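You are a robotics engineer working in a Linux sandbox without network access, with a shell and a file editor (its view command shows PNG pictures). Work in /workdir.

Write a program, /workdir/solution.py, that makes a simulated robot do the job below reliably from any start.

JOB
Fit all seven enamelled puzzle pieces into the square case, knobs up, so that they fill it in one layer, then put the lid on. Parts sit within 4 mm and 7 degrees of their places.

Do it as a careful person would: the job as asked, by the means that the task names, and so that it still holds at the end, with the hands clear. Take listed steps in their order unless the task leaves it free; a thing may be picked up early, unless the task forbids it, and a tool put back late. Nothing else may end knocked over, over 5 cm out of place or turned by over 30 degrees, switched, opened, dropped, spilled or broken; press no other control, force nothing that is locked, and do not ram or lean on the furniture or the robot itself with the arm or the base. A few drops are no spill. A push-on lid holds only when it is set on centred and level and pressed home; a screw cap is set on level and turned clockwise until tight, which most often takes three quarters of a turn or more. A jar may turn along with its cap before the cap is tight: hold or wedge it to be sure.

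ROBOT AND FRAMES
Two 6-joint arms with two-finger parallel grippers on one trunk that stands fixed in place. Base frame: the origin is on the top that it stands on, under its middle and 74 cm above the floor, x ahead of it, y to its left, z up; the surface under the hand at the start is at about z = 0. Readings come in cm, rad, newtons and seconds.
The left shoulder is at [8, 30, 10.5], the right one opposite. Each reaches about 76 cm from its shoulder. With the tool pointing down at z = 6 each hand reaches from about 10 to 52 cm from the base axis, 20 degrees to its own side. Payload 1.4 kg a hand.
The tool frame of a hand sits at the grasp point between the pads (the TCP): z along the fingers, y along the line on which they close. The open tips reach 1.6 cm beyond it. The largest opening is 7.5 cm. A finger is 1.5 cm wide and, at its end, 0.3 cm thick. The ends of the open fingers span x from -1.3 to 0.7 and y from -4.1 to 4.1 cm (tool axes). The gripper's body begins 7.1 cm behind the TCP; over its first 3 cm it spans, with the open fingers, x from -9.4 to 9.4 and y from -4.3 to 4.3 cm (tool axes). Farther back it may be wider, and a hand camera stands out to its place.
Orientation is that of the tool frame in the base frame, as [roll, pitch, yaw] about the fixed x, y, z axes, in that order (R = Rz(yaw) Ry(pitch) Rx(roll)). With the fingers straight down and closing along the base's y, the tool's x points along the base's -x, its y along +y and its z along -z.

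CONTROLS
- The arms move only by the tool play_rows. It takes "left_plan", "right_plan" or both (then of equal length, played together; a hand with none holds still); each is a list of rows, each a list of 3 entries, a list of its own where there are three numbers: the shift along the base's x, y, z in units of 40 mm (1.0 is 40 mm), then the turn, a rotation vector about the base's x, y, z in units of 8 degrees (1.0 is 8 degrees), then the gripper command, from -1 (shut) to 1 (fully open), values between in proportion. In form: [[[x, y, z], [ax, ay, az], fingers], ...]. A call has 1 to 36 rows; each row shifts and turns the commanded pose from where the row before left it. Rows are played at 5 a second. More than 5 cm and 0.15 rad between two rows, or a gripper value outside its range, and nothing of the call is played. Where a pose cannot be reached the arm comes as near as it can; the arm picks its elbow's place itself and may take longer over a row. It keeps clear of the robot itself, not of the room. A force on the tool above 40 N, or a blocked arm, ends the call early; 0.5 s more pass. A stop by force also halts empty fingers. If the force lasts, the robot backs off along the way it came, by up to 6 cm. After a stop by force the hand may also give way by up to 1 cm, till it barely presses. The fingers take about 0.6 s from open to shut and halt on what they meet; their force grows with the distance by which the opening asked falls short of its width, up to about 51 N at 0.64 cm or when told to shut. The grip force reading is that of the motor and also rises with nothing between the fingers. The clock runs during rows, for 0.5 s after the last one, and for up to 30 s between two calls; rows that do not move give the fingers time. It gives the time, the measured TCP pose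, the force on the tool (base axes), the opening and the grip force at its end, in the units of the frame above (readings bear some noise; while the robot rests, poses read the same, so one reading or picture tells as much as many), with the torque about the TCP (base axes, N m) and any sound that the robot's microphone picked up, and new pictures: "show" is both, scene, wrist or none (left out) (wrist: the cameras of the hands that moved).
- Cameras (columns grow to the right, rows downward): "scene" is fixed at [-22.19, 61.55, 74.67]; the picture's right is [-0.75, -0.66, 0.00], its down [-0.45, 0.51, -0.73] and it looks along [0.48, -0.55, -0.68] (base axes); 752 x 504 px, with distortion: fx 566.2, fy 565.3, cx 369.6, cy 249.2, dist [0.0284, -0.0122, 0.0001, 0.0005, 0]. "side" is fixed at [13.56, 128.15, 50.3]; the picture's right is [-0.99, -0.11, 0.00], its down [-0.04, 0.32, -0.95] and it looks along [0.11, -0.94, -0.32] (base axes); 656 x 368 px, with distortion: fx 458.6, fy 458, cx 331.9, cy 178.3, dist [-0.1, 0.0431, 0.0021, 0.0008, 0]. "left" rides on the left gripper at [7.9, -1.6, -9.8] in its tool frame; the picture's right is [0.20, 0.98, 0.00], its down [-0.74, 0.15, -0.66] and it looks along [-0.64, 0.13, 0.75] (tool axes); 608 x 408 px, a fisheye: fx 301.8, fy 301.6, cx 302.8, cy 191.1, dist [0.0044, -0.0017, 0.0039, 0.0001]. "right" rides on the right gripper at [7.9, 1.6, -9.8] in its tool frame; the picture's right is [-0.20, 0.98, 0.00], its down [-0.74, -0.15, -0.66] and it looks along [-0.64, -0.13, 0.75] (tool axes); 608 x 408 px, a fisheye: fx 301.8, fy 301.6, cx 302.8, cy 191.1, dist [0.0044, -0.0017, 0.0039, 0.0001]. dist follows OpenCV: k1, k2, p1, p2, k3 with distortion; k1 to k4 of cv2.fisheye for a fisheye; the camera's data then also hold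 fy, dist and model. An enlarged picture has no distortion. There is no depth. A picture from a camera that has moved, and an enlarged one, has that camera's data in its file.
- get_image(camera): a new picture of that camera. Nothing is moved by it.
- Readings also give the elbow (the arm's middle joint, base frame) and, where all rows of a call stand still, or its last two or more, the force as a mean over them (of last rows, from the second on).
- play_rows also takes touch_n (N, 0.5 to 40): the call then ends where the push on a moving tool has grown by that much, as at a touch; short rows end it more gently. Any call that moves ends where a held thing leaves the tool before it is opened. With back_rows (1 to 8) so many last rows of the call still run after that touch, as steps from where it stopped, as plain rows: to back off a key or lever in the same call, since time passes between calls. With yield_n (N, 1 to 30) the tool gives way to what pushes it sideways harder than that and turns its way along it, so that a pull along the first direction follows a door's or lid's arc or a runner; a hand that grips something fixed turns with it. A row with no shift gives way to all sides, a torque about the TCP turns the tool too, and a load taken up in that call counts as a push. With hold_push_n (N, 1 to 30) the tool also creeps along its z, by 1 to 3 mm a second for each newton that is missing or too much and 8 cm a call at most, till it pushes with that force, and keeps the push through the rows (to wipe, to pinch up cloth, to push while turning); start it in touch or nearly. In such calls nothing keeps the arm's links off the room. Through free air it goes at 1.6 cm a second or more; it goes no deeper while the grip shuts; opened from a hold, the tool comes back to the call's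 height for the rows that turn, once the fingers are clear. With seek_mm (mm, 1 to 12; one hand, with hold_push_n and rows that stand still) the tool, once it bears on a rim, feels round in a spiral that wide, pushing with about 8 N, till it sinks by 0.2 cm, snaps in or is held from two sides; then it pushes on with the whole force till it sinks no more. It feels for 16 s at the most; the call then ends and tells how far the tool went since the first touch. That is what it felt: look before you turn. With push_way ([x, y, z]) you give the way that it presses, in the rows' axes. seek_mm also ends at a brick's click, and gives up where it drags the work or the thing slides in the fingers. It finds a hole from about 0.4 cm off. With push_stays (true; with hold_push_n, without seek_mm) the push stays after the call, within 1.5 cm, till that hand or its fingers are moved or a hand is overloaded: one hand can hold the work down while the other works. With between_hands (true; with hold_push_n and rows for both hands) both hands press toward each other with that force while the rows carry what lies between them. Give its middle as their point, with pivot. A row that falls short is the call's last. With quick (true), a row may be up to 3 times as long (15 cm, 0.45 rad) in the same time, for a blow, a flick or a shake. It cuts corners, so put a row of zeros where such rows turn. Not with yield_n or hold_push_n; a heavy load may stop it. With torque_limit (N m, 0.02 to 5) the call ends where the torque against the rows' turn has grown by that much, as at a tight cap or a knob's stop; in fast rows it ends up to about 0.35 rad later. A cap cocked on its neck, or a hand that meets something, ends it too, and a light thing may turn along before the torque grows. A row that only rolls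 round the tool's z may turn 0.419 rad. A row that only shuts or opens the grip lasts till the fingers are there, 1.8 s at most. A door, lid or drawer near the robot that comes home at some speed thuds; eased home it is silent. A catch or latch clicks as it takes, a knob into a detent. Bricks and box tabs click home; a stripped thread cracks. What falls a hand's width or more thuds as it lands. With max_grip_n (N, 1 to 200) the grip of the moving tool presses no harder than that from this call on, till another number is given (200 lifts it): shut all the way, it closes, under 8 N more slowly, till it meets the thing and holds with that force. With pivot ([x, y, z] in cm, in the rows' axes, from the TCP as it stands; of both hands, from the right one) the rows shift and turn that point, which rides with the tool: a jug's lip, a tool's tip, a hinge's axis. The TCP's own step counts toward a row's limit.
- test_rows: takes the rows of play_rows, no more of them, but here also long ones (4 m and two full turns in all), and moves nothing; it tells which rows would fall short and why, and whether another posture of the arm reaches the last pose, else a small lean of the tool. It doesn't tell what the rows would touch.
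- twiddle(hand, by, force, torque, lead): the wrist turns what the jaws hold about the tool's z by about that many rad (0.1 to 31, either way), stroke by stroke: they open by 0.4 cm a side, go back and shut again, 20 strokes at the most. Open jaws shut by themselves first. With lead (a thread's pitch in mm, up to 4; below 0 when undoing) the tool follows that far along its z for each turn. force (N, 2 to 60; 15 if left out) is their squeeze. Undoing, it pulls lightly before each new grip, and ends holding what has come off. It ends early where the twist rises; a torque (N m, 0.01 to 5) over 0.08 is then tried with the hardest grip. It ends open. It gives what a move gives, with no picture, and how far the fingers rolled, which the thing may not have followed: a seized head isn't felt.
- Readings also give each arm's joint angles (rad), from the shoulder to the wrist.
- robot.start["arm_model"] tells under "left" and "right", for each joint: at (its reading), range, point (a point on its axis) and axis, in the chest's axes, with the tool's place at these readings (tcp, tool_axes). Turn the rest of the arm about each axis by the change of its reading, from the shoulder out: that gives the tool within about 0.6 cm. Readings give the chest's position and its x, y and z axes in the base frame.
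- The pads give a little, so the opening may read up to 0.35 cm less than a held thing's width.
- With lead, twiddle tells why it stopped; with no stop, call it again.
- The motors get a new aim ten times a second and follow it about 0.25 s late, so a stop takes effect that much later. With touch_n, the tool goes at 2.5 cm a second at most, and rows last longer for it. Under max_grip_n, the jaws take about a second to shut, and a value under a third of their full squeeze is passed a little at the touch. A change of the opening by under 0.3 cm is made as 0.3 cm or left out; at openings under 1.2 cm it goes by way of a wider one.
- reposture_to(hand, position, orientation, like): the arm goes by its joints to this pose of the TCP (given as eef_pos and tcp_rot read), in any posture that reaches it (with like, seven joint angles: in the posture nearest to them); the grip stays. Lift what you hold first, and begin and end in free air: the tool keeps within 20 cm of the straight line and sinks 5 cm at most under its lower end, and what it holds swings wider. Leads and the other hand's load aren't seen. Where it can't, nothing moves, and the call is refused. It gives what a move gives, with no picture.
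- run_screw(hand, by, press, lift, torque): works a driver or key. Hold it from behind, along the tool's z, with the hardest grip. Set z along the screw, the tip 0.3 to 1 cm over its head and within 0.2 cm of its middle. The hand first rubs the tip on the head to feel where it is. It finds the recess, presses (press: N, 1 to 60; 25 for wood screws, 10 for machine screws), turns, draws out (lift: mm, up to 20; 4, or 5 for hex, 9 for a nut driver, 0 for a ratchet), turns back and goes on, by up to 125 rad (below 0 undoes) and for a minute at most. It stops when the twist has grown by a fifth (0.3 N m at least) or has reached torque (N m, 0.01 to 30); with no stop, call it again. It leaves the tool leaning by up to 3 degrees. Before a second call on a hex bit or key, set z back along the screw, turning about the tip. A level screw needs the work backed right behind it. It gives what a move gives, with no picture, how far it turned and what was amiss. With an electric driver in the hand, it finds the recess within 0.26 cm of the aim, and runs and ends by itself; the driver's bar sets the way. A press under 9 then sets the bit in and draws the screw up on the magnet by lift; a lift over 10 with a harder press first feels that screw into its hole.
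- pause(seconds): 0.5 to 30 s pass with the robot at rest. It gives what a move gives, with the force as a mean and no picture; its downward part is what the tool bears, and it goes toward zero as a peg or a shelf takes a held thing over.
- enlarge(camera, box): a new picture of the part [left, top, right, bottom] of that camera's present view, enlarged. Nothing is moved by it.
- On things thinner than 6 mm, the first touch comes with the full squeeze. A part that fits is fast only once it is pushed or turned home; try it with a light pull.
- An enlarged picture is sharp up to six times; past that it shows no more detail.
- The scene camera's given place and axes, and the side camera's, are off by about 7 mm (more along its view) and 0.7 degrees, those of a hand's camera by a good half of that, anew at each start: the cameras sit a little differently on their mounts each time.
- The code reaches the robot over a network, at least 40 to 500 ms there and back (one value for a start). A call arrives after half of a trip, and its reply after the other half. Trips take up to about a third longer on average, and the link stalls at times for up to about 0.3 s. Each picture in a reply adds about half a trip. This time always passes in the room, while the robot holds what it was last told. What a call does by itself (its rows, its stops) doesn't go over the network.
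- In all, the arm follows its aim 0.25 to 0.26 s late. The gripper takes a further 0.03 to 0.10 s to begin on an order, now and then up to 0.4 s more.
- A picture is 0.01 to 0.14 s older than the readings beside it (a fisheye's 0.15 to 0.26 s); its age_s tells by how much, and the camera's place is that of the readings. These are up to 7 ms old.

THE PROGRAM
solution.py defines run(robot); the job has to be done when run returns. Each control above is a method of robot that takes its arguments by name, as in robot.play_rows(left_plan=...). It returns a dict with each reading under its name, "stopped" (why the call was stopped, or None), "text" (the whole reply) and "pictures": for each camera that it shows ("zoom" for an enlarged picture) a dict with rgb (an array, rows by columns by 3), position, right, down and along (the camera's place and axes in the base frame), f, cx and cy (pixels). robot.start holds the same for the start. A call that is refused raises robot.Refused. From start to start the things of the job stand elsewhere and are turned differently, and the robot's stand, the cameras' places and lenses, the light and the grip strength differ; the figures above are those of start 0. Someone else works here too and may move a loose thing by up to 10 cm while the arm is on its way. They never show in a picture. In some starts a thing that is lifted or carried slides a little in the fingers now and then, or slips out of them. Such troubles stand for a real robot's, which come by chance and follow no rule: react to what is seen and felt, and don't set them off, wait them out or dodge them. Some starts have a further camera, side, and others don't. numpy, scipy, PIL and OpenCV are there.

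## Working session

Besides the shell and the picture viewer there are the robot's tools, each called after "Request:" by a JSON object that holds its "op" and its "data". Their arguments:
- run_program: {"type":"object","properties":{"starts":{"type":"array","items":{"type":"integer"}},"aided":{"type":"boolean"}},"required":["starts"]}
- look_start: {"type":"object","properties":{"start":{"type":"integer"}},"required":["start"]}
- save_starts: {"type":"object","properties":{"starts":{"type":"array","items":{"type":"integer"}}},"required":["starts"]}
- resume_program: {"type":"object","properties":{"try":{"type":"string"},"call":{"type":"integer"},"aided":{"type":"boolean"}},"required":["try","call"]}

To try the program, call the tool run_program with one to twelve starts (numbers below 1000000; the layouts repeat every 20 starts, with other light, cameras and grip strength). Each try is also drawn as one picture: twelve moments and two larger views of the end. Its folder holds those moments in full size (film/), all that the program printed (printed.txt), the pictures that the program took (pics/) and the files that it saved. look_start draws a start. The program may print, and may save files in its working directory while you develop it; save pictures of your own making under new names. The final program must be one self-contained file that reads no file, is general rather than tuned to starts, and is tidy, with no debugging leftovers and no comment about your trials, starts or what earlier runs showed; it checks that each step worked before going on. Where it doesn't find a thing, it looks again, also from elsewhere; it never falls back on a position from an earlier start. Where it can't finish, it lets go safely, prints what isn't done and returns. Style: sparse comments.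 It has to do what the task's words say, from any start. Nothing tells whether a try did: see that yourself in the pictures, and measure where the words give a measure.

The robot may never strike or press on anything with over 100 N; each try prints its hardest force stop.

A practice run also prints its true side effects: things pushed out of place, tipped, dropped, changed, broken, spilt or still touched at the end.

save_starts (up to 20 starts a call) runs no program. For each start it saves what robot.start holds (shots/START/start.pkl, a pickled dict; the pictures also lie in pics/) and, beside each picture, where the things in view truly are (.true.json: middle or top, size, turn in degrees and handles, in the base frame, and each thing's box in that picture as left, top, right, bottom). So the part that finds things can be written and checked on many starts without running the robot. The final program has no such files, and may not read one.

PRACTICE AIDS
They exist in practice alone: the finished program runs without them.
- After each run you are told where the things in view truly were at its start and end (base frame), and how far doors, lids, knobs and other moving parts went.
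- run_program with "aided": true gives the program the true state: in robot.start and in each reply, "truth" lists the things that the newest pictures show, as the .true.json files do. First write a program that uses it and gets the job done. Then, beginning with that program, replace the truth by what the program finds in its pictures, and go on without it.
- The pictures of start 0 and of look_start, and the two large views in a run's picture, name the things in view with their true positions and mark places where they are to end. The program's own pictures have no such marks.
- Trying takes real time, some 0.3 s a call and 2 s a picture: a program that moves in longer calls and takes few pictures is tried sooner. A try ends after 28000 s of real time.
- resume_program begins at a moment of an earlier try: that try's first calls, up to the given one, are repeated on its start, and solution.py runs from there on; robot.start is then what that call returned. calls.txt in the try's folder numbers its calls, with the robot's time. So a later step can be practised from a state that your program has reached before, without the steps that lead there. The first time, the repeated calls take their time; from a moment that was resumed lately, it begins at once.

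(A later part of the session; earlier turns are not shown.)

```bash
cd /workdir/dev; cat src/g_task.py
```

```text
# ----------------------------------------------------------------- the job

# Joint angles of the left arm; those of the right are their mirror image.
PARKED = np.array([0, -0.4, 0.9, 1.4, 0, 0])
SURVEY = np.array([(0.3, -0.1, 1.7, 1.3, -0.9, -1.4), (0.1, -0.4, 1.5, 1.4, 0, -1.2), (-0.3, -0.1, 1.7, 1.1, 0.9, 1.9),
                   (-0.7, -0.45, 1.6, 1.4, -0.1, -1.9), (-0.1, -0.2, 1.3, 1.4, 0, -1.5), (0, -0.3, 1.5, 1.4, 0, 0),
                   (0, 0.3, 1.3, 1.4, -0.5, -1.6), (-0.3, 0.4, 1.2, 1.4, 0.6, 1.7)])
# How far a thing may shift and turn in the fingers, along the hand's axes: when it slides, and otherwise.
SLIDING, STEADY = (0.5, 0.1, 0.5, 0.015, 0.1, 0.1), (0.1, 0.1, 0.1, 0.01, 0.015, 0.015)


class Watcher:
    """Finds the things and keeps their poses up to date."""

    def __init__(self, robot):
        self.world = World()
        self.case, self.lid = self.world.case, self.world.lid
        self.arms = [Arm(robot, side, self.world, slice(18 * i, 18 * i + 18)) for i, side in enumerate(SHOULDER)]
        self.fixed = [Eye(robot, name) for name in ("scene", "side") if name in robot.start["pictures"]]
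        self.active = self.slots = None
        self.glints, self.vain_surveys = [], 0

    def use(self, arm):
        """Folds the other arm up, out of the way."""
        for other in self.arms:
            parked = PARKED * MIRROR[other.name]
            if other is not arm and np.abs(other.q - parked).max() > 0.1:
                other.travel(parked)
        self.active = arm

    def inside(self, thing):
        return self.world.seated() if thing is self.case else []

    def locate(self, picture, thing, guess):
        inside = self.inside(thing)
        parts = alone(thing.model) + [(piece.model, piece.place) for piece in inside]
        return locate(picture, parts, guess, self.world.solids(thing, *inside))

    def track(self, picture, thing, partly=False):
        """Measures a thing anew where it is expected; False if it is not seen there."""
        found = self.locate(picture, thing, self.world.guess(picture.eye, thing))
        DEBUG.note("track", thing.model.name, found.good, found.quality, found.matched)  #D
        seen = found.good or partly and found.quality > 0.33 and self.world.expects(picture.eye, thing, found)
        if seen:
            self.world.absorb(picture.eye, thing, found)
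        return seen

    def register(self, picture, model, found):
        """Books a fit to the known thing that it shows, or else to a missing one. The far cameras only give leads."""
        eye = picture.eye
        if eye in self.arms and model in PIECES:
            found = unmirrored(picture, model, found, self.world.solids())
        if eye in self.fixed:
            ray = found.pose[:3, 3] - eye.camera[:3, 3]
            found.pose = pose(ray * (model.thickness + FLOOR / 2 - found.pose[2, 3]) / ray[2]) @ found.pose

        def distance(thing):
            return np.inf if thing.pose is None else norm(step(thing.pose, found.pose)[:3])

        kin = [thing for thing in self.world.things if thing.model is model]
        DEBUG.note("found", eye.name, model.name, found.quality, found.pose[:3, 3], [t.sure for t in kin])  #D
        for thing in sorted(kin, key=lambda thing: (not thing.sure, distance(thing))):
            if thing.pose is not None and not self.inside(thing):
                found.turn_to(model, thing.pose)
            if eye in self.fixed:
                if not thing.sure and not thing.lead:
                    thing.pose, thing.lead = found.pose, True
                if distance(thing) < 4:
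                    return
            elif thing.place is not None or thing is eye.held:
                if distance(thing) < 1.3:
                    return
            elif not thing.sure or distance(thing) < 1.5 or self.world.expects(eye, thing, found):
                return self.world.absorb(eye, thing, found)

    def examine_frame(self, eye, T):
        close = eye.zoom(T[:3, 3] + 2 * UP, 13)
        found = self.locate(close, self.lid, Guess(lifted(T, 3.2)))
        if found.good:
            return self.register(close, LID, found)
        turns = variants(CASE, T) if self.inside(self.case) else [T]
        fits = [self.locate(close, self.case, Guess(turned)) for turned in turns]
        found = max(fits, key=lambda f: (f.good, f.matched))
        if found.good:
            self.register(close, CASE, found)

    def search(self, eye):
        """Looks for missing things in all that the eye sees from where it is."""
        picture = eye.look()
        for thing in self.world.others(*self.world.seated(), eye.held) if eye in self.arms else []:
            if picture.shows(apply(thing.pose, thing.model.corners)).mean() > 0.7:
                self.track(picture, thing)
        for lead in Overview(picture).frames([thing.hull() for thing in self.world.others()]):
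            if not (self.case.sure and self.lid.sure):
                self.examine_frame(eye, eye.camera @ lead)
        walls = self.case.solids() if self.case.sure else []
        for lead in Overview(picture).blobs([thing.hull() for thing in self.world.others(self.case)] + walls):
            spot = (eye.camera @ lead)[:3, 3]
            if self.unexplained(spot):
                close = eye.zoom(spot, 8)
                for model, found in identify(close, spot, PIECES):
                    self.register(close, model, found)
                self.glints.append((Silhouette(close, spot, self.world.solids()).brass(2.5), spot))

    def unexplained(self, spot):
        """Whether a missing piece could lie at the spot."""
        taken = any(outside(thing.hull(), spot) < 0.3 for thing in self.world.others(self.case))
        return not taken and not all(piece.sure for piece in self.world.pieces)

    def from_above(self, spot, radius, count, slant=0):
        """Takes a camera over the spot from one side after another, with a held thing out of its view."""
        arms = [arm for arm in self.arms if arm.held] or self.arms
        aside = arms[0].held.model.radius + 3 if arms[0].held else 0
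        back = pose([0.35 * radius + slant, aside, -6 - 0.4 * radius])
        H = flat(*spot[:2], PIECE_TOP, 0) @ spin(TURNS) @ LEANED @ back
        costs = {arm: strain(arm, H, 0) + LEAN_COST + 0.5 * (arm is not self.active) for arm in arms}
        for _ in range(count):
            arm = min(arms, key=lambda arm: costs[arm].min())
            best = costs[arm].argmin()
            if np.isinf(costs[arm][best]):
                return
            for cost in costs.values():
                cost += 2 * np.exp(2 * (np.cos(TURNS - TURNS[best]) - 1))
            self.use(arm)
            if not arm.held:
                arm.fingers = 1.0
            arm.hover(H[best])
            yield arm

    def follow_leads(self):
        """Looks closely where missing things were last seen, also on top of other things."""
        for thing in self.world.things:
            if not thing.lead:
                continue
            model, (x, y) = thing.model, thing.pose[:2, 3]
            for arm in self.from_above((x, y), model.radius, 3):
                picture = arm.look()
                found = self.locate(picture, thing, Guess(thing.pose))
                if found.good:
                    self.register(picture, model, found)
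                if not thing.sure:
                    self.search(arm)
                for height in () if thing is self.case else (0.8, 3.3):
                    spot = np.array([x, y, height + model.thickness])
                    if not thing.sure:
                        picture = arm.zoom(spot, model.radius + 4)
                        for _, found in identify(picture, spot, [model], 5):
                            self.register(picture, model, found)
                if thing.sure:
                    break
            thing.lead = False
        self.follow_glints()

    def follow_glints(self):
        """Looks from all sides at bare brass, which may be a piece that has tumbled."""
        glints, self.glints, visited = sorted(self.glints, key=lambda glint: -glint[0]), [], []
        for area, spot in glints:
            DEBUG.note("glint", area, spot, self.unexplained(spot))  #D
            if area < 2 or not self.unexplained(spot) or any(norm(spot - other) < 4 for other in visited):
                continue
            visited.append(spot)
            views = [Silhouette(arm.look(), spot, self.world.solids()) for arm in self.from_above(spot, 6, 4, 4)]
            if len(views) > 1:
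                fits = {piece: posture_in(views, piece.model, spot) for piece in self.world.pieces if not piece.sure}
                piece = max(fits, key=lambda piece: fits[piece][0])
                _, share, T = fits[piece]
                DEBUG.note("posture", piece.model.name, len(views), fits[piece][0], share, T[:3, 3], T[:3, 2], "low", apply(T, piece.model.corners)[:, 2].min(), "box", apply(T, np.r_[(piece.model.outline.min(0) + piece.model.outline.max(0)) / 2, -0.1][None]))  #D
                DEBUG.true_at(T)  #D
                if share > 0.3 and self.unexplained(T[:3, 3]):
                    self.world.anchor(piece, T)
                    piece.views = views

    def survey(self):
        """Looks over the table from more and more places until every thing is found."""
        self.glints = []
        self.follow_leads()
        for i, posture in enumerate(SURVEY):
            if self.world.missing() and i in ((0, 4) if self.slots else (3, 6)):
                self.use(self.active if self.active.held else None)
                for eye in self.fixed:
                    self.search(eye)
                self.follow_leads()
            for arm in sorted(self.arms, key=lambda arm: (bool(arm.held), arm is not self.active)):
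                if not self.world.missing() and (self.slots or i > 1):
                    return
                self.use(arm)
                arm.travel(posture * MIRROR[arm.name])
                self.search(arm)
        self.follow_glints()
        for piece in self.world.seated() if not self.case.sure else []:
            self.world.doubt(piece)
        if self.world.missing():
            self.vain_surveys += 1
            raise Setback("not found: " + ", ".join(thing.model.name for thing in self.world.missing()))

    def measure_case(self, picture, partly=False):
        if not self.track(picture, self.case, partly):
            self.world.doubt(self.case)
            raise Setback("the case is not seen where it stood")
        return picture

    def measure_seated(self, picture, piece):
        """1 if the piece is seen lying in its slot, -1 if not, 0 if the picture shows too little of it."""
        model, solids, slot = piece.model, self.world.solids(piece), self.slots[piece.slot][1]
        if picture.shows(apply(piece.pose, model.points[model.telling]), solids).mean() < 0.6:
            return 0
        free = fit(picture, alone(model), Guess(piece.pose, (0.5, 0.5, 0.7, 0.15, 0.15, 0.1)), solids)
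        level = fit(picture, alone(model), Guess(piece.pose, (1, 1, 0.002, 0.0005, 0.0005, 0.1)), solids)
        rise = np.abs(apply(inv(piece.pose) @ free.pose, at_height(model.outline, 0))[:, 2]).max()
        off = offset_from(model, slot, inv(self.case.pose) @ level.pose)
        DEBUG.note("seated", model.name, free.good, free.quality, (inv(self.case.pose) @ level.pose - slot)[:2, 3], off[5] * 57, "rise", rise)  #D
        if free.quality < 0.3 or rise > 0.6 or norm(off[:2]) > 0.4 or off[5] > 0.1:
            return -1
        if free.good:
            self.world.seat(piece, piece.slot, level.pose)
        return int(free.good)

    def inspect(self, votes, needed):
        """Looks at seated pieces from above until the views agree; any not seen in its slot has to be found anew."""
        def open_cases():
            return [piece for piece in votes if -3 < votes[piece] < needed]

        for arm in self.from_above(self.case.pose[:3, 3], CASE.radius, 5 if open_cases() else 0):
            picture = self.measure_case(arm.zoom(self.case.pose[:3, 3], CASE.radius))
            for piece in open_cases():
                votes[piece] += self.measure_seated(picture, piece)
            if not open_cases():
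                break
        for piece in votes:
            if votes[piece] < 1:
                self.world.doubt(piece)
        if self.world.missing():
            raise Setback(f"the {self.world.missing()[0].model.name} is not seen in its slot")

    def check_seated(self, arm, *newest):
        """Measures the case and the pieces in it; looks closer at any that seem out of place."""
        picture = self.measure_case(arm.look())
        votes = {piece: self.measure_seated(picture, piece) for piece in self.world.seated()}
        self.inspect({piece: vote for piece, vote in votes.items() if vote < 0 or piece in newest}, 1)

    def measure_hold(self, arm):
        """Measures how the held thing sits in the fingers; False if the picture does not show it."""
        thing = arm.held
        picture = arm.zoom(thing.pose[:3, 3], thing.model.radius + 0.5)
        found = locate(picture, alone(thing.model), Guess(thing.pose, SLIDING, arm.hand))
        DEBUG.note("hold", found.good, found.quality, found.matched, step(inv(arm.hand) @ thing.pose, inv(arm.hand) @ found.pose) * [1, 1, 1, 57, 57, 57], apply(inv(arm.hand) @ found.pose, UP[None]))  #D
        miss, steady = unpose(inv(thing.pose) @ found.pose), Guess(thing.pose, STEADY, arm.hand).info
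        blend = np.linalg.solve(found.info + steady, found.info @ miss)
        slid = miss @ steady @ blend > 12
        if found.good:
            arm.carry(thing, found.pose if slid else thing.pose @ pose(blend[:3], blend[3:]))
        return found.good or found.quality > 0.35 and not slid


class Job(Watcher):
    def __init__(self, robot):
        super().__init__(robot)
        self.troubles = Setback, robot.Refused, np.linalg.LinAlgError
        self.deliveries = 0
        self.inspected = self.closed = False

    def pick(self, plan):
        arm, thing = plan.arm, plan.thing
        model, planned = thing.model, thing.pose

        def above(height):
            return pose(height * thing.pose[:3, 2]) @ grasp_poses(thing.pose)[0][plan.grasp]

        thing.tried.append((arm, plan.grasp))
        self.use(arm)
        arm.fingers = (2 * model.knob_radius + OPENING) / 3.75 - 1
        arm.travel(arm.joints_for(above(5.5), SLACK))
        for height in (model.top + 0.5, None):
            if not self.track(arm.zoom(thing.pose[:3, 3], model.radius + 1), thing):
                self.world.doubt(thing)
                raise Setback(f"the {model.name} is not seen where it lay")
            if norm(step(planned, thing.pose) * [1, 1, 1, 10, 10, 6]) > 1.5:
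                thing.tried.pop()
                return
            if height:
                arm.steer(above(height), 0.2, 2)
        arm.steer(above(model.top + 0.3), 0.15, 2)
        for height in (1.2, 0.5, 0):
            arm.steer(above(height), 0, 1)
        arm.steer(above(0), 0.1, 2)
        self.deliveries = 0
        arm.grip(thing, GRASPS[plan.grasp[1]], 2 * model.knob_radius)
        self.measure_hold(arm)

    def pick_tumbled(self, piece):
        """Takes a piece that lies on its edge or upside down by its two faces."""
        arm, pad, roll, opening = plan_face_grasp(self.world, self.arms, piece)

        def short_of(distance):
            return piece.pose @ pad @ spin(roll, 0) @ PAD @ pose(-distance * UP)

        self.use(arm)
        arm.fingers = opening / 3.75 - 1
        arm.travel(arm.joints_for(short_of(5), SLACK))
        view = Silhouette(arm.look(), piece.pose[:3, 3], self.world.solids(piece))
        _, share, T = polish([view], piece.model, piece.pose, (0.1, 0.1, 0, 0, 0, 0.01))
        DEBUG.note("again", share, step(piece.pose, T))  #D
        if share < 0.2:
            self.world.doubt(piece)
            raise Setback(f"the tumbled {piece.model.name} is not seen where it lay")
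        if 0 < len(piece.views) < 6:
            piece.views.append(view)
            better = posture_in(piece.views, piece.model, piece.pose[:3, 3])[2]
            DEBUG.note("again turn", offset_from(piece.model, piece.pose, better))  #D
            if norm(offset_from(piece.model, piece.pose, better)[3:]) > 0.25:
                return self.world.anchor(piece, better)
        piece.pose = T
        arm.steer(short_of(3.5), 0.2, 3)
        for distance in (2.2, 1.2, 0.5, 0):
            arm.steer(short_of(distance), 0, 1)
        arm.steer(short_of(0), 0.15, 1)
        arm.grip(piece, pad @ PAD, piece.model.thickness)

    def lay_flat(self, arm, goal):
        """Rests the low edge of a piece held by its faces on a free spot, leaning well back, and lets it down."""
        piece, model = arm.held, arm.held.model
        spots, onward = staging(self.world, self.arms, piece, goal)
        H = variants(model, spots[:, None]).reshape(-1, 4, 4) @ inv(arm.hold) @ spin(0.7 * np.sign(arm.hold[1, 2]), 0)
        points = np.concatenate([*finger_corners(FACE_OPENING), apply(arm.hold, model.corners)])
        H = lifted(H, FLOOR + 0.5 - apply(H[0], points)[:, 2].min())
        away, solids = pose(-3.5 * unit(H[:, :3, 2] * [1, 1, 0]) + 0.3 * UP), self.world.solids(piece)
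        cost = strain(arm, H, 5, SLACK) + strain(arm, away @ H, 5) + crowding(away @ H, WRIST)
        cost += onward.repeat(model.symmetry) + [10 * (not clear(T, FACE_OPENING, solids)) for T in away @ H]
        best = cost.argmin()
        DEBUG.note("lay flat", cost[best], H[best, :3, 3], H[best, :3, 2])  #D
        arm.hover(lifted(H[best], 4))
        arm.steer(H[best], 0.3, 2)
        arm.lower(lifted(H[best], -2.8), 0.4)
        arm.ease()
        arm.held = None
        self.world.doubt(piece)
        arm.open_to(FACE_OPENING)
        arm.follow([arm.joints_for(away[best] @ arm.hand)], pace=0.7)
        piece.pose = spots[best // model.symmetry]
        arm.rise(5)

    def hand_for(self, arm, place):
        """The hand pose that puts the held thing at a place in the case's frame."""
        return self.case.pose @ place @ inv(arm.hold)

    def off(self, thing, place):
        """How far the thing's corners are from where they would be at the place, in the case's axes."""
        corners = at_height(thing.model.outline, 0)
        return apply(inv(self.case.pose) @ thing.pose, corners) - apply(place, corners)

    def align(self, arm, place, tolerance):
        """Steers by sight until the held thing hangs at the place."""
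        for _ in range(3):
            arm.steer(self.hand_for(arm, place), 0.11, 3)
            seen = self.measure_hold(arm)
            if arm.held is not self.lid:
                self.measure_case(arm.look(), partly=True)
            off = norm(self.off(arm.held, place) * [1, 1, 0.3], axis=1).max()
            DEBUG.note("align", self.off(arm.held, place).mean(0), off)  #D
            if seen and off < tolerance:
                break
        if not seen or off > 3 * tolerance:
            raise Setback(f"the {arm.held.model.name} is not seen hanging over its place")

    def release(self, arm):
        arm.ease()
        thing, arm.held = arm.held, None
        self.world.anchor(thing, thing.pose)
        arm.open_to(2 * thing.model.knob_radius + 1.2)

    def insert(self, arm, slot, goal):
        piece, model, depth = arm.held, arm.held.model, RIM - FLOOR
        toward_camera = unit((goal @ inv(arm.hold))[:3, 0] * [1, 1, 0])
        arm.hover(self.hand_for(arm, pose(3 * toward_camera) @ flat(0, 0, PIECE_TOP + 4.6, yaw_of(goal))))
        self.check_seated(arm)
        seated = self.world.seated()
        final = roomiest(model, pose(goal[:3, 3] * [SPREAD - 1, SPREAD - 1, 0]) @ goal, seated, 0.03, 0.12)[0]
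        entry, play = roomiest(model, final, seated, 0.25, 0.4)
        DEBUG.note("insert", model.name, (final - goal)[:2, 3], (entry - goal)[:2, 3], play)  #D
        if play < 0.02 and self.deliveries > 2:
            worst = min(seated, key=lambda other: play_round(model, goal, [other]))
            self.world.doubt(worst)
            raise Setback(f"the {worst.model.name} leaves no room")
        # The camera judges depth least well, so later attempts aim a little nearer to it or farther from it.
        entry = pose(toward_camera * (0, 0, 0.15, -0.15)[self.deliveries - 1]) @ entry
        arm.travel(arm.joints_for(self.hand_for(arm, lifted(entry, depth + 1.1))))
        self.align(arm, lifted(entry, depth + 1.1), 0.3)
        free = arm.lower(self.hand_for(arm, lifted(entry, depth + 0.4))) < 0.3
        if free:
            arm.steer(self.hand_for(arm, lifted(entry, depth + 0.35)), 0.1, 3)
            free = arm.lower(self.hand_for(arm, lifted(entry, 0.9))) < 0.3
        self.world.nudged(self.case)
        if free:
            arm.steer(self.hand_for(arm, lifted(final, 0.8)), 0.15, 1)
            arm.lower(self.hand_for(arm, lifted(final, -0.6)), 0.5)
        self.measure_hold(arm)
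        DEBUG.note("down", free, self.off(piece, final)[:, 2], self.off(piece, final).mean(0))  #D
        if self.off(piece, final)[:, 2].max() > 0.9:
            arm.rise(depth + 1.3 - self.off(piece, final)[:, 2].mean())
            raise Setback(f"the {model.name} does not go into its slot")
        self.release(arm)
        self.world.seat(piece, slot, piece.pose)
        arm.rise()
        self.check_seated(arm, piece)

    def set_down(self, arm, goal):
        """Stands the held thing on a free spot, board or table, from which it can be taken to the goal."""
        thing = arm.held
        if arm.by_faces():
            return self.lay_flat(arm, goal)
        spots, onward = staging(self.world, self.arms, thing, goal)
        H = spots @ inv(arm.hold)
        H = H[(strain(arm, H, 1, 0).clip(max=30) + onward).argmin()]
        DEBUG.note("set down", thing.model.name, H[:3, 3])  #D
        arm.travel(arm.joints_for(lifted(H, 1.0)))
        arm.lower(lifted(H, -1.5), 0.5)
        self.release(arm)
        arm.rise()
        if not self.track(arm.zoom(thing.pose[:3, 3], thing.model.radius + 1), thing):
            self.world.doubt(thing)

    def lid_is_home(self, goal):
        off = self.off(self.lid, goal)
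        DEBUG.note("lid", off[:, 2], off.mean(0))  #D
        return off[:, 2].max() < 0.5 and norm(off.mean(0)[:2]) < 1

    def put_lid_on(self, arm, goal):
        """The held lid hides the case, so the case is measured from either side of it first."""
        hover = lifted(goal, 3.2)
        aside = unit(self.hand_for(arm, hover)[:3, 1] * [1, 1, 0])
        aside *= np.sign(aside @ (arm.hand - self.case.pose)[:3, 3])
        for distance in (14, 9, -9):
            arm.hover(pose(distance * aside) @ self.hand_for(arm, hover))
            self.measure_hold(arm)
            self.measure_case(arm.look(), partly=distance < 14)
        arm.hover(self.hand_for(arm, hover))
        for shift in np.r_[np.zeros((1, 2)), circle(0.3, 6)[[0, 3, 1, 4, 2, 5]]]:
            aim = pose([*shift, 0]) @ goal
            self.align(arm, lifted(aim, 1.5), 0.2)
            DEBUG.truth(arm, goal)  #D
            arm.lower(self.hand_for(arm, lifted(aim, -0.8)), 1.5)
            self.measure_hold(arm)
            DEBUG.truth(arm, goal)  #D
            if self.lid_is_home(goal):
                break
            DEBUG.note("BLOCKED lid")  #D
            arm.rise(1.4)
        else:
            raise Setback("the lid does not go down over the case's lip")
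        self.release(arm)
        arm.rise()
        if not self.track(arm.look(), self.lid):
            self.world.doubt(self.lid)
        self.closed = self.lid.sure and self.lid_is_home(goal)
        DEBUG.truth(arm, goal)  #D

    def destination(self, thing):
        """The slot of a piece, and its place or the lid's in the case's frame."""
        if thing is self.lid:
            return None, pose(LID_TOP * UP)
        taken = [piece.slot for piece in self.world.pieces]
        return next((i, T) for i, (model, T) in enumerate(self.slots) if model is thing.model and i not in taken)

    def fetch(self):
        """Picks the next thing, or else what lies in its way."""
        loose = self.world.loose()
        first = min(loose, key=lambda piece: self.destination(piece)[0], default=self.lid)
        alike = [thing for thing in loose + [self.lid] if thing.model is first.model]
        things = self.world.lying_on(self.case)[:1] or alike
        things = [thing for thing in things if not self.world.lying_on(thing)] or self.world.lying_on(things[0])[:1]
        if things[0].tumbled():
            return self.pick_tumbled(things[0])
        things = [thing for thing in things if not thing.tumbled()]
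        plan = plan_pick(self.world, self.arms, things, self.case.pose @ self.destination(things[0])[1])
        DEBUG.note("plan", plan.thing.model.name, plan.arm.name, plan.cost, plan.grasp[0], np.degrees([TURNS[plan.grasp[1]], LEANS[plan.grasp[1]]]), plan.thing.pose[:3, 3])  #D
        self.pick(plan)

    def deliver(self, arm):
        """Takes the held thing to the case or, where the hold or the case does not allow that, sets it down."""
        self.use(arm)
        thing = arm.held
        slot, place = self.destination(thing)
        places = variants(thing.model, place)
        costs = strain(arm, self.hand_for(arm, places), 2.4, -0.01)
        ready = not self.world.lying_on(self.case, thing) and (thing is not self.lid or self.inspected)
        firm = not arm.by_faces() and abs(apply(arm.hold, UP[None])[0, 0] + 0.2) < thing.model.knob_radius
        self.deliveries += 1
        if not (ready and firm) or np.isinf(costs.min()) or self.deliveries > 4:
            self.set_down(arm, self.case.pose @ place)
        elif thing is self.lid:
            self.put_lid_on(arm, places[costs.argmin()])
        else:
            self.inspected = False
            self.insert(arm, slot, places[costs.argmin()])

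    def advance(self):
        """Does the next thing that is still to be done."""
        if self.world.missing():
            self.survey()
        self.vain_surveys = 0
        self.slots = self.slots or choose_pattern(self.world, self.arms)
        holding = [arm for arm in self.arms if arm.held]
        if holding:
            self.deliver(holding[0])
        elif self.world.loose() or self.inspected or self.world.lying_on(self.case):
            self.fetch()
        else:
            self.inspect(dict.fromkeys(self.world.pieces, 0), 2)
            self.inspected = True

    def withdraw(self):
        for arm in self.arms:
            if arm.held:
                self.set_down(arm, arm.held.pose)
        self.use(None)

    def attempt(self, action):
        try:
            action()
        except self.troubles as setback:
            print(f"Setback: {setback}.")
            DEBUG.setback(setback)  #D
            return False
        return True

    def work(self):
        for _ in range(100):
            self.attempt(self.advance)
            if self.closed or self.vain_surveys > 2:
                break
        if not any(self.attempt(self.withdraw) for _ in range(4)):
            print("Not done: the hands could not be withdrawn.")
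        for piece in self.world.loose():
            print(f"Not done: a {piece.model.name} is not in its place.")
        print("Done: all pieces are in the case and the lid is on." if self.closed else "Not done: the lid is not on.")


def run(robot):
    DEBUG.begin(robot)  #D
    job = Job(robot)  #D
    DEBUG.job = job  #D
    try:  #D
        job.work()  #D
    finally:  #D
        DEBUG.end()  #D
    Job(robot).work()  #F
```

```bash
cd /workdir/dev; cat src/a_geom.py src/b_models.py
```

```text
"""Fits the seven enamelled tangram pieces into their case and puts the lid on.

Lengths are in cm, angles in rad, poses are 4x4 matrices. The frame of a piece
or of the lid lies in its top face under the knob, that of the case under its middle.
"""
import itertools
from collections import namedtuple

import cv2
import numpy as np
from numpy.linalg import inv, norm
from scipy.optimize import linear_sum_assignment
from scipy.spatial import ConvexHull
from scipy.spatial.transform import Rotation

# ---------------------------------------------------------------- geometry

UP = np.array([0.0, 0.0, 1.0])


def pose(shift=(0, 0, 0), turn=(0, 0, 0)):
    """Pose(s) from a shift and a rotation vector."""
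    shift, turn = np.broadcast_arrays(np.asarray(shift, float), np.asarray(turn, float))
    T = np.zeros(shift.shape[:-1] + (4, 4))
    T[..., :3, :3] = Rotation.from_rotvec(turn.reshape(-1, 3).copy()).as_matrix().reshape(shift.shape + (3,))
    T[..., :3, 3] = shift
    T[..., 3, 3] = 1
    return T


def spin(angle, axis=2):
    return pose(turn=np.multiply.outer(angle, np.eye(3)[axis]))


def flat(x, y, z, yaw):
    return pose([x, y, z], [0, 0, yaw])


def lifted(T, height):
    return pose([0, 0, height]) @ T


def unpose(T):
    return np.r_[T[:3, 3], Rotation.from_matrix(T[:3, :3]).as_rotvec()]


def step(A, B):
    """Shift and rotation vector, in base axes, that take pose A to pose B."""
    return np.r_[B[:3, 3] - A[:3, 3], unpose(B @ inv(A))[3:]]


def stepped(T, d):
    return pose(T[:3, 3] + d[..., :3], d[..., 3:]) @ pose(-T[:3, 3]) @ T


def apply(T, points):
    return points @ np.swapaxes(T[..., :3, :3], -1, -2) + T[..., None, :3, 3]


def yaw_of(T):
    return np.arctan2(T[1, 0] - T[0, 1], T[0, 0] + T[1, 1])


def tilt_of(T):
    return np.arccos(np.clip(T[2, 2], -1, 1))


def unit(v):
    return v / norm(v, axis=-1, keepdims=True)


def at_height(outline, z):
    return np.c_[outline, np.full(len(outline), float(z))]


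def prism(outline, low, high):
    return np.r_[at_height(outline, low), at_height(outline, high)]


def circle(radius, n=10):
    a = np.arange(n) * 2 * np.pi / n
    return radius * np.c_[np.cos(a), np.sin(a)]


def square(half):
    return half * np.array([(-1.0, -1), (1, -1), (1, 1), (-1, 1)])


def inset(outline, d):
    e = unit(np.roll(outline, -1, 0) - outline)
    n = np.c_[-e[:, 1], e[:, 0]]
    m = np.roll(n, 1, 0)
    return outline + d * (n + m) / (1 + (n * m).sum(1, keepdims=True))


def solid(points):
    """The convex hull as rows (normal, offset), negative inside."""
    return np.unique(ConvexHull(points).equations.round(6), axis=0)


def column(outline):
    """The sides of an outline, without top or bottom."""
    planes = solid(prism(outline, 0, 1))
    return planes[np.abs(planes[:, 2]) < 0.5]


def outside(planes, points):
    return (points @ planes[:, :3].T + planes[:, 3]).max(-1)


def hidden(points, eye, solids, margin):
    out = np.zeros(len(points), bool)
    for planes in solids:
        start = points @ planes[:, :3].T + planes[:, 3] - margin
        rate = (eye - points) @ planes[:, :3].T + 1e-9
        t = -start / rate
        out |= np.where(rate < 0, t, 0).max(1).clip(0) < np.where(rate > 0, t, 1).min(1).clip(max=1)
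    return out


# -------------------------------------------------------------- kinematics

SHOULDER = {"left": np.array([6.0, 30, 10.5]), "right": np.array([6.0, -30, 10.5])}
LINKS = np.array([(0, 0, 0), (2, 0, 0), (0, 0, 26.4), (-6, 0, 24.5), (0, 0, 7.4), (0, 0, 0), (4.4, 0, 16.63)])
AXES = np.array([(0, 0, 1), (0, 1, 0), (0, 1, 0), (0, 1, 0), (-1, 0, 0), (0, 0, 1), (0, 0, 0)], float)
# The elbow, the third joint, is kept well short of straight.
LOWEST = np.array([-2.58, -1.53, 0.55, -1.536, -1.53, -2.059])
HIGHEST = np.array([2.58, 2.05, 3.05, 1.536, 1.53, 2.059])
MIRROR = {"left": np.ones(6), "right": np.array([-1, 1, 1, 1, -1, -1])}
DOWN = spin(np.pi, 1)


def joint_angles(reply, side):
    j = reply[side + "_joint angles"]
    return np.array([-j[0], j[1], j[3], j[4], j[5] - np.pi / 2, -j[6]]) * MIRROR[side]


def chain(side, q):
    """The frames of the six joints and of the tool."""
    joints = pose(LINKS, AXES * np.r_[q, 0][:, None])
    return np.array(list(itertools.accumulate(joints, np.matmul, initial=pose(SHOULDER[side])))[1:])


def forward(side, q):
    return chain(side, q)[-1]


def inverse(side, T):
    """Joint angles for tool pose(s); nan beyond the arm's length."""
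    X, Y, Z, p = np.moveaxis(T[..., :3, :], -1, 0)
    w = p - LINKS[6, 0] * X - LINKS[6, 2] * Z - SHOULDER[side]
    q1 = np.arctan2(w[..., 1], w[..., 0])

    def across(v):
        return v[..., 1] * np.cos(q1) - v[..., 0] * np.sin(q1)

    pitch = np.arctan2(Z[..., 0] * np.cos(q1) + Z[..., 1] * np.sin(q1), Z[..., 2]) % (2 * np.pi)
    r = np.hypot(w[..., 0], w[..., 1]) - LINKS[1, 0] - LINKS[4, 2] * np.sin(pitch)
    h = w[..., 2] - LINKS[4, 2] * np.cos(pitch)
    upper, fore = norm(LINKS[2]), norm(LINKS[3])
    with np.errstate(invalid="ignore"):
        elbow = np.arccos((r * r + h * h - upper ** 2 - fore ** 2) / (2 * upper * fore))
    q2 = np.arctan2(r, h) - np.arctan2(fore * np.sin(elbow), upper + fore * np.cos(elbow))
    q3 = elbow - np.arctan2(LINKS[3, 0], LINKS[3, 2])
    q5 = np.arcsin(across(Z).clip(-1, 1))
    return np.stack([q1, q2, q3, pitch - q2 - q3, q5, np.arctan2(across(X), across(Y))], -1)


def joint_room(q):
    return np.nan_to_num(np.minimum(q - LOWEST, HIGHEST - q), nan=-1).min(-1)


def finger_corners(width):
    sections = (1.6, (-0.9, 0.4), 0.3), (0, (-2.3, 0.3), 0.7), (-5, (-7, -0.9), 3.1)
    one = np.array([(x, y, z) for z, xs, thick in sections for x in xs for y in (width / 2, width / 2 + thick)])
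    return one, one * [1, -1, 1]


def hand_solids(T, width):
    body = prism(square(1) * [6.2, 4.3] - [3.2, 0], -18, -5.5)
    return [solid(corners) @ inv(T) for corners in (*finger_corners(width), body)]


# ------------------------------------------------------------------ models

GOLD, BRASS, WOOD, TABLE = (205, 175, 80), (165, 130, 48), (110, 45, 30), (190, 155, 110)
BLUE, GREEN, TEAL, PINK = (16, 20, 120), (14, 100, 55), (20, 135, 150), (215, 128, 158)
RED, YELLOW, WHITE = (165, 24, 12), (205, 170, 9), (220, 217, 208)
GRID = 3.6
FLOOR, LEDGE, RIM = 0.9, 2.1, 2.8
CASE_OUTER, CASE_INNER = 8.35, 7.25
QUARTERS = spin(np.arange(4) * np.pi / 2)
SEARCH = 4


def blade(centre, angle, length, width, skew=1.93, n=14):
    t = np.linspace(0, 1, n + 1)
    x, y = length * t, width * np.abs(np.sin(np.pi * t ** skew)) ** 0.795
    return np.r_[np.c_[x, -y], np.c_[x, y][-2:0:-1]] @ spin(angle)[:2, :2].T + centre


def flower(centre, first, length, width, colour):
    return [(blade(centre, first + i * np.pi / 4, length, width), colour, True) for i in range(8)]


def sample(image, uv):
    rows = uv.reshape(len(uv), -1, 2).astype(np.float32)
    found = cv2.remap(image, rows, None, cv2.INTER_LINEAR, borderMode=cv2.BORDER_REPLICATE)
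    return found.reshape(uv.shape[:-1] + image.shape[2:])


def tones(rgb, dull):
    """Log colours less a share of their brightness, so that shade matters little."""
    log = np.log(rgb + 35)
    return log - dull * log.mean(-1, keepdims=True)


def peak(score, value):
    """For each row, the best place by score and its offset in steps, refined on value."""
    i, j = np.arange(len(score)), score[:, 1:-1].argmax(1) + 1
    a, b, c = value[i, j - 1], value[i, j], value[i, j + 1]
    offset = j - SEARCH + np.clip(0.5 * (a - c) / np.minimum(a - 2 * b + c, -1e-6), -1, 1)
    return (i, j), offset, b >= np.maximum(a, c)


def strips(points, normals, tangents, h, half, width):
    across = np.arange(-half, half + 1)[:, None, None] * h
    along = np.array([-1, 0, 1])[:, None] * width
    return points[:, None, None] + normals[:, None, None] * across + tangents[:, None, None] * along


def skin(corners, count):
    """Points spread over a convex hull, beside their normals, which are as long as the area that each stands for."""
    hull = ConvexHull(corners)
    a, b, c = triangles = corners[hull.simplices.T]
    areas = norm(np.cross(b - a, c - a), axis=1).cumsum() / 2
    which = np.searchsorted(areas, (np.arange(count) + 0.5) * areas[-1] / count)
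    shares = np.random.default_rng(0).dirichlet((1, 1, 1), count).T[..., None]
    return np.c_[(shares * triangles[:, which]).sum(0), hull.equations[which, :3] * areas[-1] / count]


class Enamel:
    """A piece or the lid: its shape, its painted top and the contours on it."""

    RES, HALF = 48, 5

    def __init__(self, name, outline, thickness, knob, symmetry, rim_colour, shapes):
        self.name, self.outline, self.thickness, self.symmetry = name, outline, thickness, symmetry
        self.knob_radius, self.top = knob
        self.radius = norm(outline, axis=1).max()
        self.corners, self.footprint = prism(outline, -thickness, 0), column(outline)
        self.knob = prism(circle(self.knob_radius * 1.05), 0, self.top)
        self.solids = [solid(self.corners), solid(self.knob)]
        self.skin = np.r_[skin(self.corners, 400), skin(self.knob, 60)]
        self.origin = np.abs(outline).max() + 1
        size = int(2 * self.origin * self.RES)
        image = np.full((3 * size, 3 * size, 3), rim_colour, np.uint8)
        layer = np.zeros(image.shape[:2], np.uint8)
        for j, (shape, colour, gilded) in enumerate(shapes):
            pixels = [np.round((3 * self.pixels(shape) + 1) * 16).astype(np.int32)]
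            cv2.fillPoly(image, pixels, colour, shift=4)
            cv2.fillPoly(layer, pixels, j, shift=4)
            if gilded:
                cv2.polylines(image, pixels, True, GOLD, 6, shift=4)
        self.image = cv2.resize(image, (size, size), interpolation=cv2.INTER_AREA)
        layer = cv2.dilate(layer[1::3, 1::3], np.ones((5, 5), np.uint8))
        found = []
        for j, (shape, _, _) in enumerate(shapes):
            ring = np.r_[shape, shape[:1]]
            run = np.r_[0, norm(np.diff(ring, axis=0), axis=1).cumsum()]
            for s in np.arange(0.05, run[-1], 0.12 + 0.025 * self.radius):
                k = np.searchsorted(run, s) - 1
                tangent = unit(ring[k + 1] - ring[k])
                point = ring[k] + tangent * (s - run[k])
                u, v = self.pixels(point).round().astype(int)
                if layer[v, u] <= j and norm(point) > self.knob_radius + 0.15:
                    found.append(np.r_[point, 0, tangent, 0, j])
        found = np.array(found)
        self.points, self.tangents = found[:, :3], found[:, 3:6]
        self.normals = np.cross(self.tangents, UP)
        self.telling = found[:, 6] < len(shapes) - 8
        # Brass mirrors its surroundings, so only the tint tells it from the enamel.
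        self.dull = np.where((found[:, 6] == 0) & (rim_colour == BRASS), 0.9, 0.2)[:, None, None]
        self.cache = {}

    def pixels(self, points):
        return (points[..., :2] + self.origin) * self.RES

    def colours(self, points, blur):
        if blur not in self.cache:
            self.cache[blur] = cv2.GaussianBlur(self.image, (0, 0), blur * self.RES)
        return np.float32(sample(self.cache[blur], self.pixels(points)))

    def contours(self, picture, T, h, solids):
        """Matches colour profiles across the contours: points, tangents, shifts, weights, visibility."""
        lines = self.points, self.normals, self.tangents
        own = strips(*lines, h, self.HALF, h)
        mask = (outside(self.footprint, own[:, :, 1]) < h) & (norm(own[:, :, 1], axis=-1) > self.knob_radius)

        def varying(profiles):
            m = mask[:, None, None]
            return (profiles - (profiles * m).sum(-1, keepdims=True) / m.sum(-1, keepdims=True)) * m

        expected = varying(tones(self.colours(own, 0.9 * h).mean(2), self.dull).swapaxes(1, 2)[:, None])
        seen = picture.colours(apply(T, strips(*lines, h, self.HALF + SEARCH, h)), 0.9 * h).mean(2)
        windows = varying(np.lib.stride_tricks.sliding_window_view(tones(seen, self.dull), 2 * self.HALF + 1, axis=1))
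        strength = (norm(windows, axis=(2, 3)) + 0.04) * (norm(expected, axis=(2, 3)) + 0.01)
        match = (windows * expected).sum((2, 3)) / strength
        best, offset, sharp = peak(match, match)
        visible = picture.shows(apply(T, self.points), solids + [self.solids[1] @ inv(T)], 0.03 + h)
        weight = np.clip((match[best] - 0.55) / 0.3, 0, 1) * sharp * visible
        middle = seen[:, self.HALF + SEARCH - 1:][:, :3]
        blind = ((middle.min((1, 2)) > 200) | (middle.max((1, 2)) < 45)) & (weight < 0.3)
        return self.points, self.tangents, self.normals * offset[:, None] * h, weight, visible & self.telling & ~blind


def redness(rgb, blue):
    """About 1 on the red wood of case and lid, in shade and sheen alike; the weight of blue sets it apart from tans."""
    return (np.log(rgb + 8) @ np.float32([1, -1 - blue, blue])).clip(0, 0.35) / 0.35


class Case:
    """The case, known by the outer and inner edges of its red wood."""

    name, symmetry, thickness, top = "case", 4, 0.0, RIM
    outline = square(CASE_OUTER)
    radius = CASE_OUTER * 2 ** 0.5
    corners, footprint = prism(outline, 0, RIM), column(outline)
    wall = prism(square(1) * [0.25, CASE_INNER + 0.5] + [CASE_INNER + 0.25, 0], 0, RIM - 0.1)
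    solids = [solid(corners) for corners in apply(QUARTERS, wall)]
    SECTION = np.array([(CASE_OUTER, 0.93), (CASE_OUTER, LEDGE), (7.75, 2.66), (7.61, RIM),
                        (7.39, RIM), (CASE_INNER, 2.66), (CASE_INNER, 0.92)])

    def contours(self, picture, T, h, solids):
        eye = (inv(T) @ picture.pose)[:3, 3]
        edges = []
        for out, tangent in QUARTERS[:, :3, :2].swapaxes(1, 2):
            bearing = np.arctan2(self.SECTION[:, 0] - eye @ out, eye[2] - self.SECTION[:, 1])
            for j, sign in ((bearing[:4].argmax(), 1), (4 + bearing[4:].argmin(), -1)):
                r, z = self.SECTION[j]
                points = out * r + z * UP + np.linspace(0.5 - r, r - 0.5, 28)[:, None] * tangent
                at_rim = points + (eye - points) * (RIM - z) / (eye[2] - z)
                clear = (np.abs(at_rim @ tangent) < CASE_INNER - 0.3) | (sign > 0)
                edges.append(np.c_[points, sign * unit(np.cross(tangent, eye - points)), 0 * points + tangent][clear])
        points, normals, tangents = np.hsplit(np.concatenate(edges), 3)
        seen = picture.colours(apply(T, strips(points, normals, tangents, h, 3 + SEARCH, 0.15)), 0.7 * h).mean(2)
        windows = np.lib.stride_tricks.sliding_window_view(seen, 7, axis=1)
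        wood, beyond = windows[..., :2].mean(-1), windows[..., 5:].mean(-1)
        drop = redness(wood, 0.4) - redness(beyond, 0.4)
        slope = ((windows[..., 4] - windows[..., 2]) * unit(beyond - wood + 1e-3)).sum(-1)
        if h > 0.1:
            slope = drop = redness(windows[..., 2], 0.4) - redness(windows[..., 4], 0.4)
        gate = np.clip((drop - 0.12) / 0.3, 0, 1)
        best, offset, sharp = peak(gate * slope, slope)
        visible = picture.shows(apply(T, points), solids, 0.1 + 2 * h)
        return points, tangents, normals * offset[:, None] * h, gate[best] * sharp * visible, visible


def piece(name, corners, symmetry, ground, leaf, petal, petal_size, leaf_sizes):
    nominal = np.array(corners, float) * GRID
    if len(nominal) == 3:
        nominal[:, 1] -= nominal[2, 1] * (2 ** 0.5 - 1)
    reach = norm(nominal, axis=1)
    shapes = [(inset(nominal, 0.2 if ground == YELLOW else 0.228), ground, False)]
    for corner, far in zip(nominal, reach > reach.mean()):
        size = leaf_sizes[0 if far else -1]
        shapes.append((blade((0, 0), np.arctan2(corner[1], corner[0]), *size, skew=1.59), leaf, True))
    shapes += flower((0, 0), 0, *petal_size, petal)
    return Enamel(name, inset(nominal, 0.06), 1.8, (0.6, 1.6), symmetry, BRASS, shapes)


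def lid():
    shapes = [(square(6.98), GOLD, False), (square(6.83), TEAL, False)]
    for centre in square(4.695):
        shapes += flower(centre, 0, 1.608, 0.341, PINK) + [(circle(0.37, 16) + centre, YELLOW, False)]
    shapes += flower((0, 0), np.pi / 8, 4.954, 1.048, BLUE) + flower((0, 0), 0, 3.978, 0.852, WHITE)
    shapes += flower((0, 0), np.pi / 8, 2.577, 0.544, RED)
    return Enamel("lid", square(CASE_OUTER), 2.9, (0.95, 2.2), 4, WOOD, shapes)


HALF_SQUARE = np.array([(-1, 0), (1, 0), (0, 1)])
LARGE = piece("large triangle", 2 * HALF_SQUARE, 1, BLUE, GREEN, PINK,
              (2.645, 0.58), [(5.625, 0.553), (3.005, 0.614)])
MEDIUM = piece("medium triangle", 2 ** 0.5 * HALF_SQUARE, 1, RED, GREEN, WHITE,
               (1.78, 0.375), [(3.98, 0.404), (2.153, 0.404)])
SMALL = piece("small triangle", HALF_SQUARE, 1, YELLOW, GREEN, RED,
              (1.135, 0.24), [(2.805, 0.286), (1.513, 0.29)])
SQUARE = piece("square", [(-1, 0), (0, -1), (1, 0), (0, 1)], 4, WHITE, GREEN, BLUE,
               (2.175, 0.448), [(2.578, 0.469)])
SLANTED = piece("slanted piece", [(-0.5, -0.5), (1.5, -0.5), (0.5, 0.5), (-1.5, 0.5)], 2, GREEN, TEAL, YELLOW,
                (1.462, 0.304), [(4.105, 0.355), (1.84, 0.359)])
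PIECES = LARGE, MEDIUM, SMALL, SQUARE, SLANTED
LID, CASE = lid(), Case()
PIECE_TOP, LID_TOP = FLOOR + LARGE.thickness, LEDGE + LID.thickness
```

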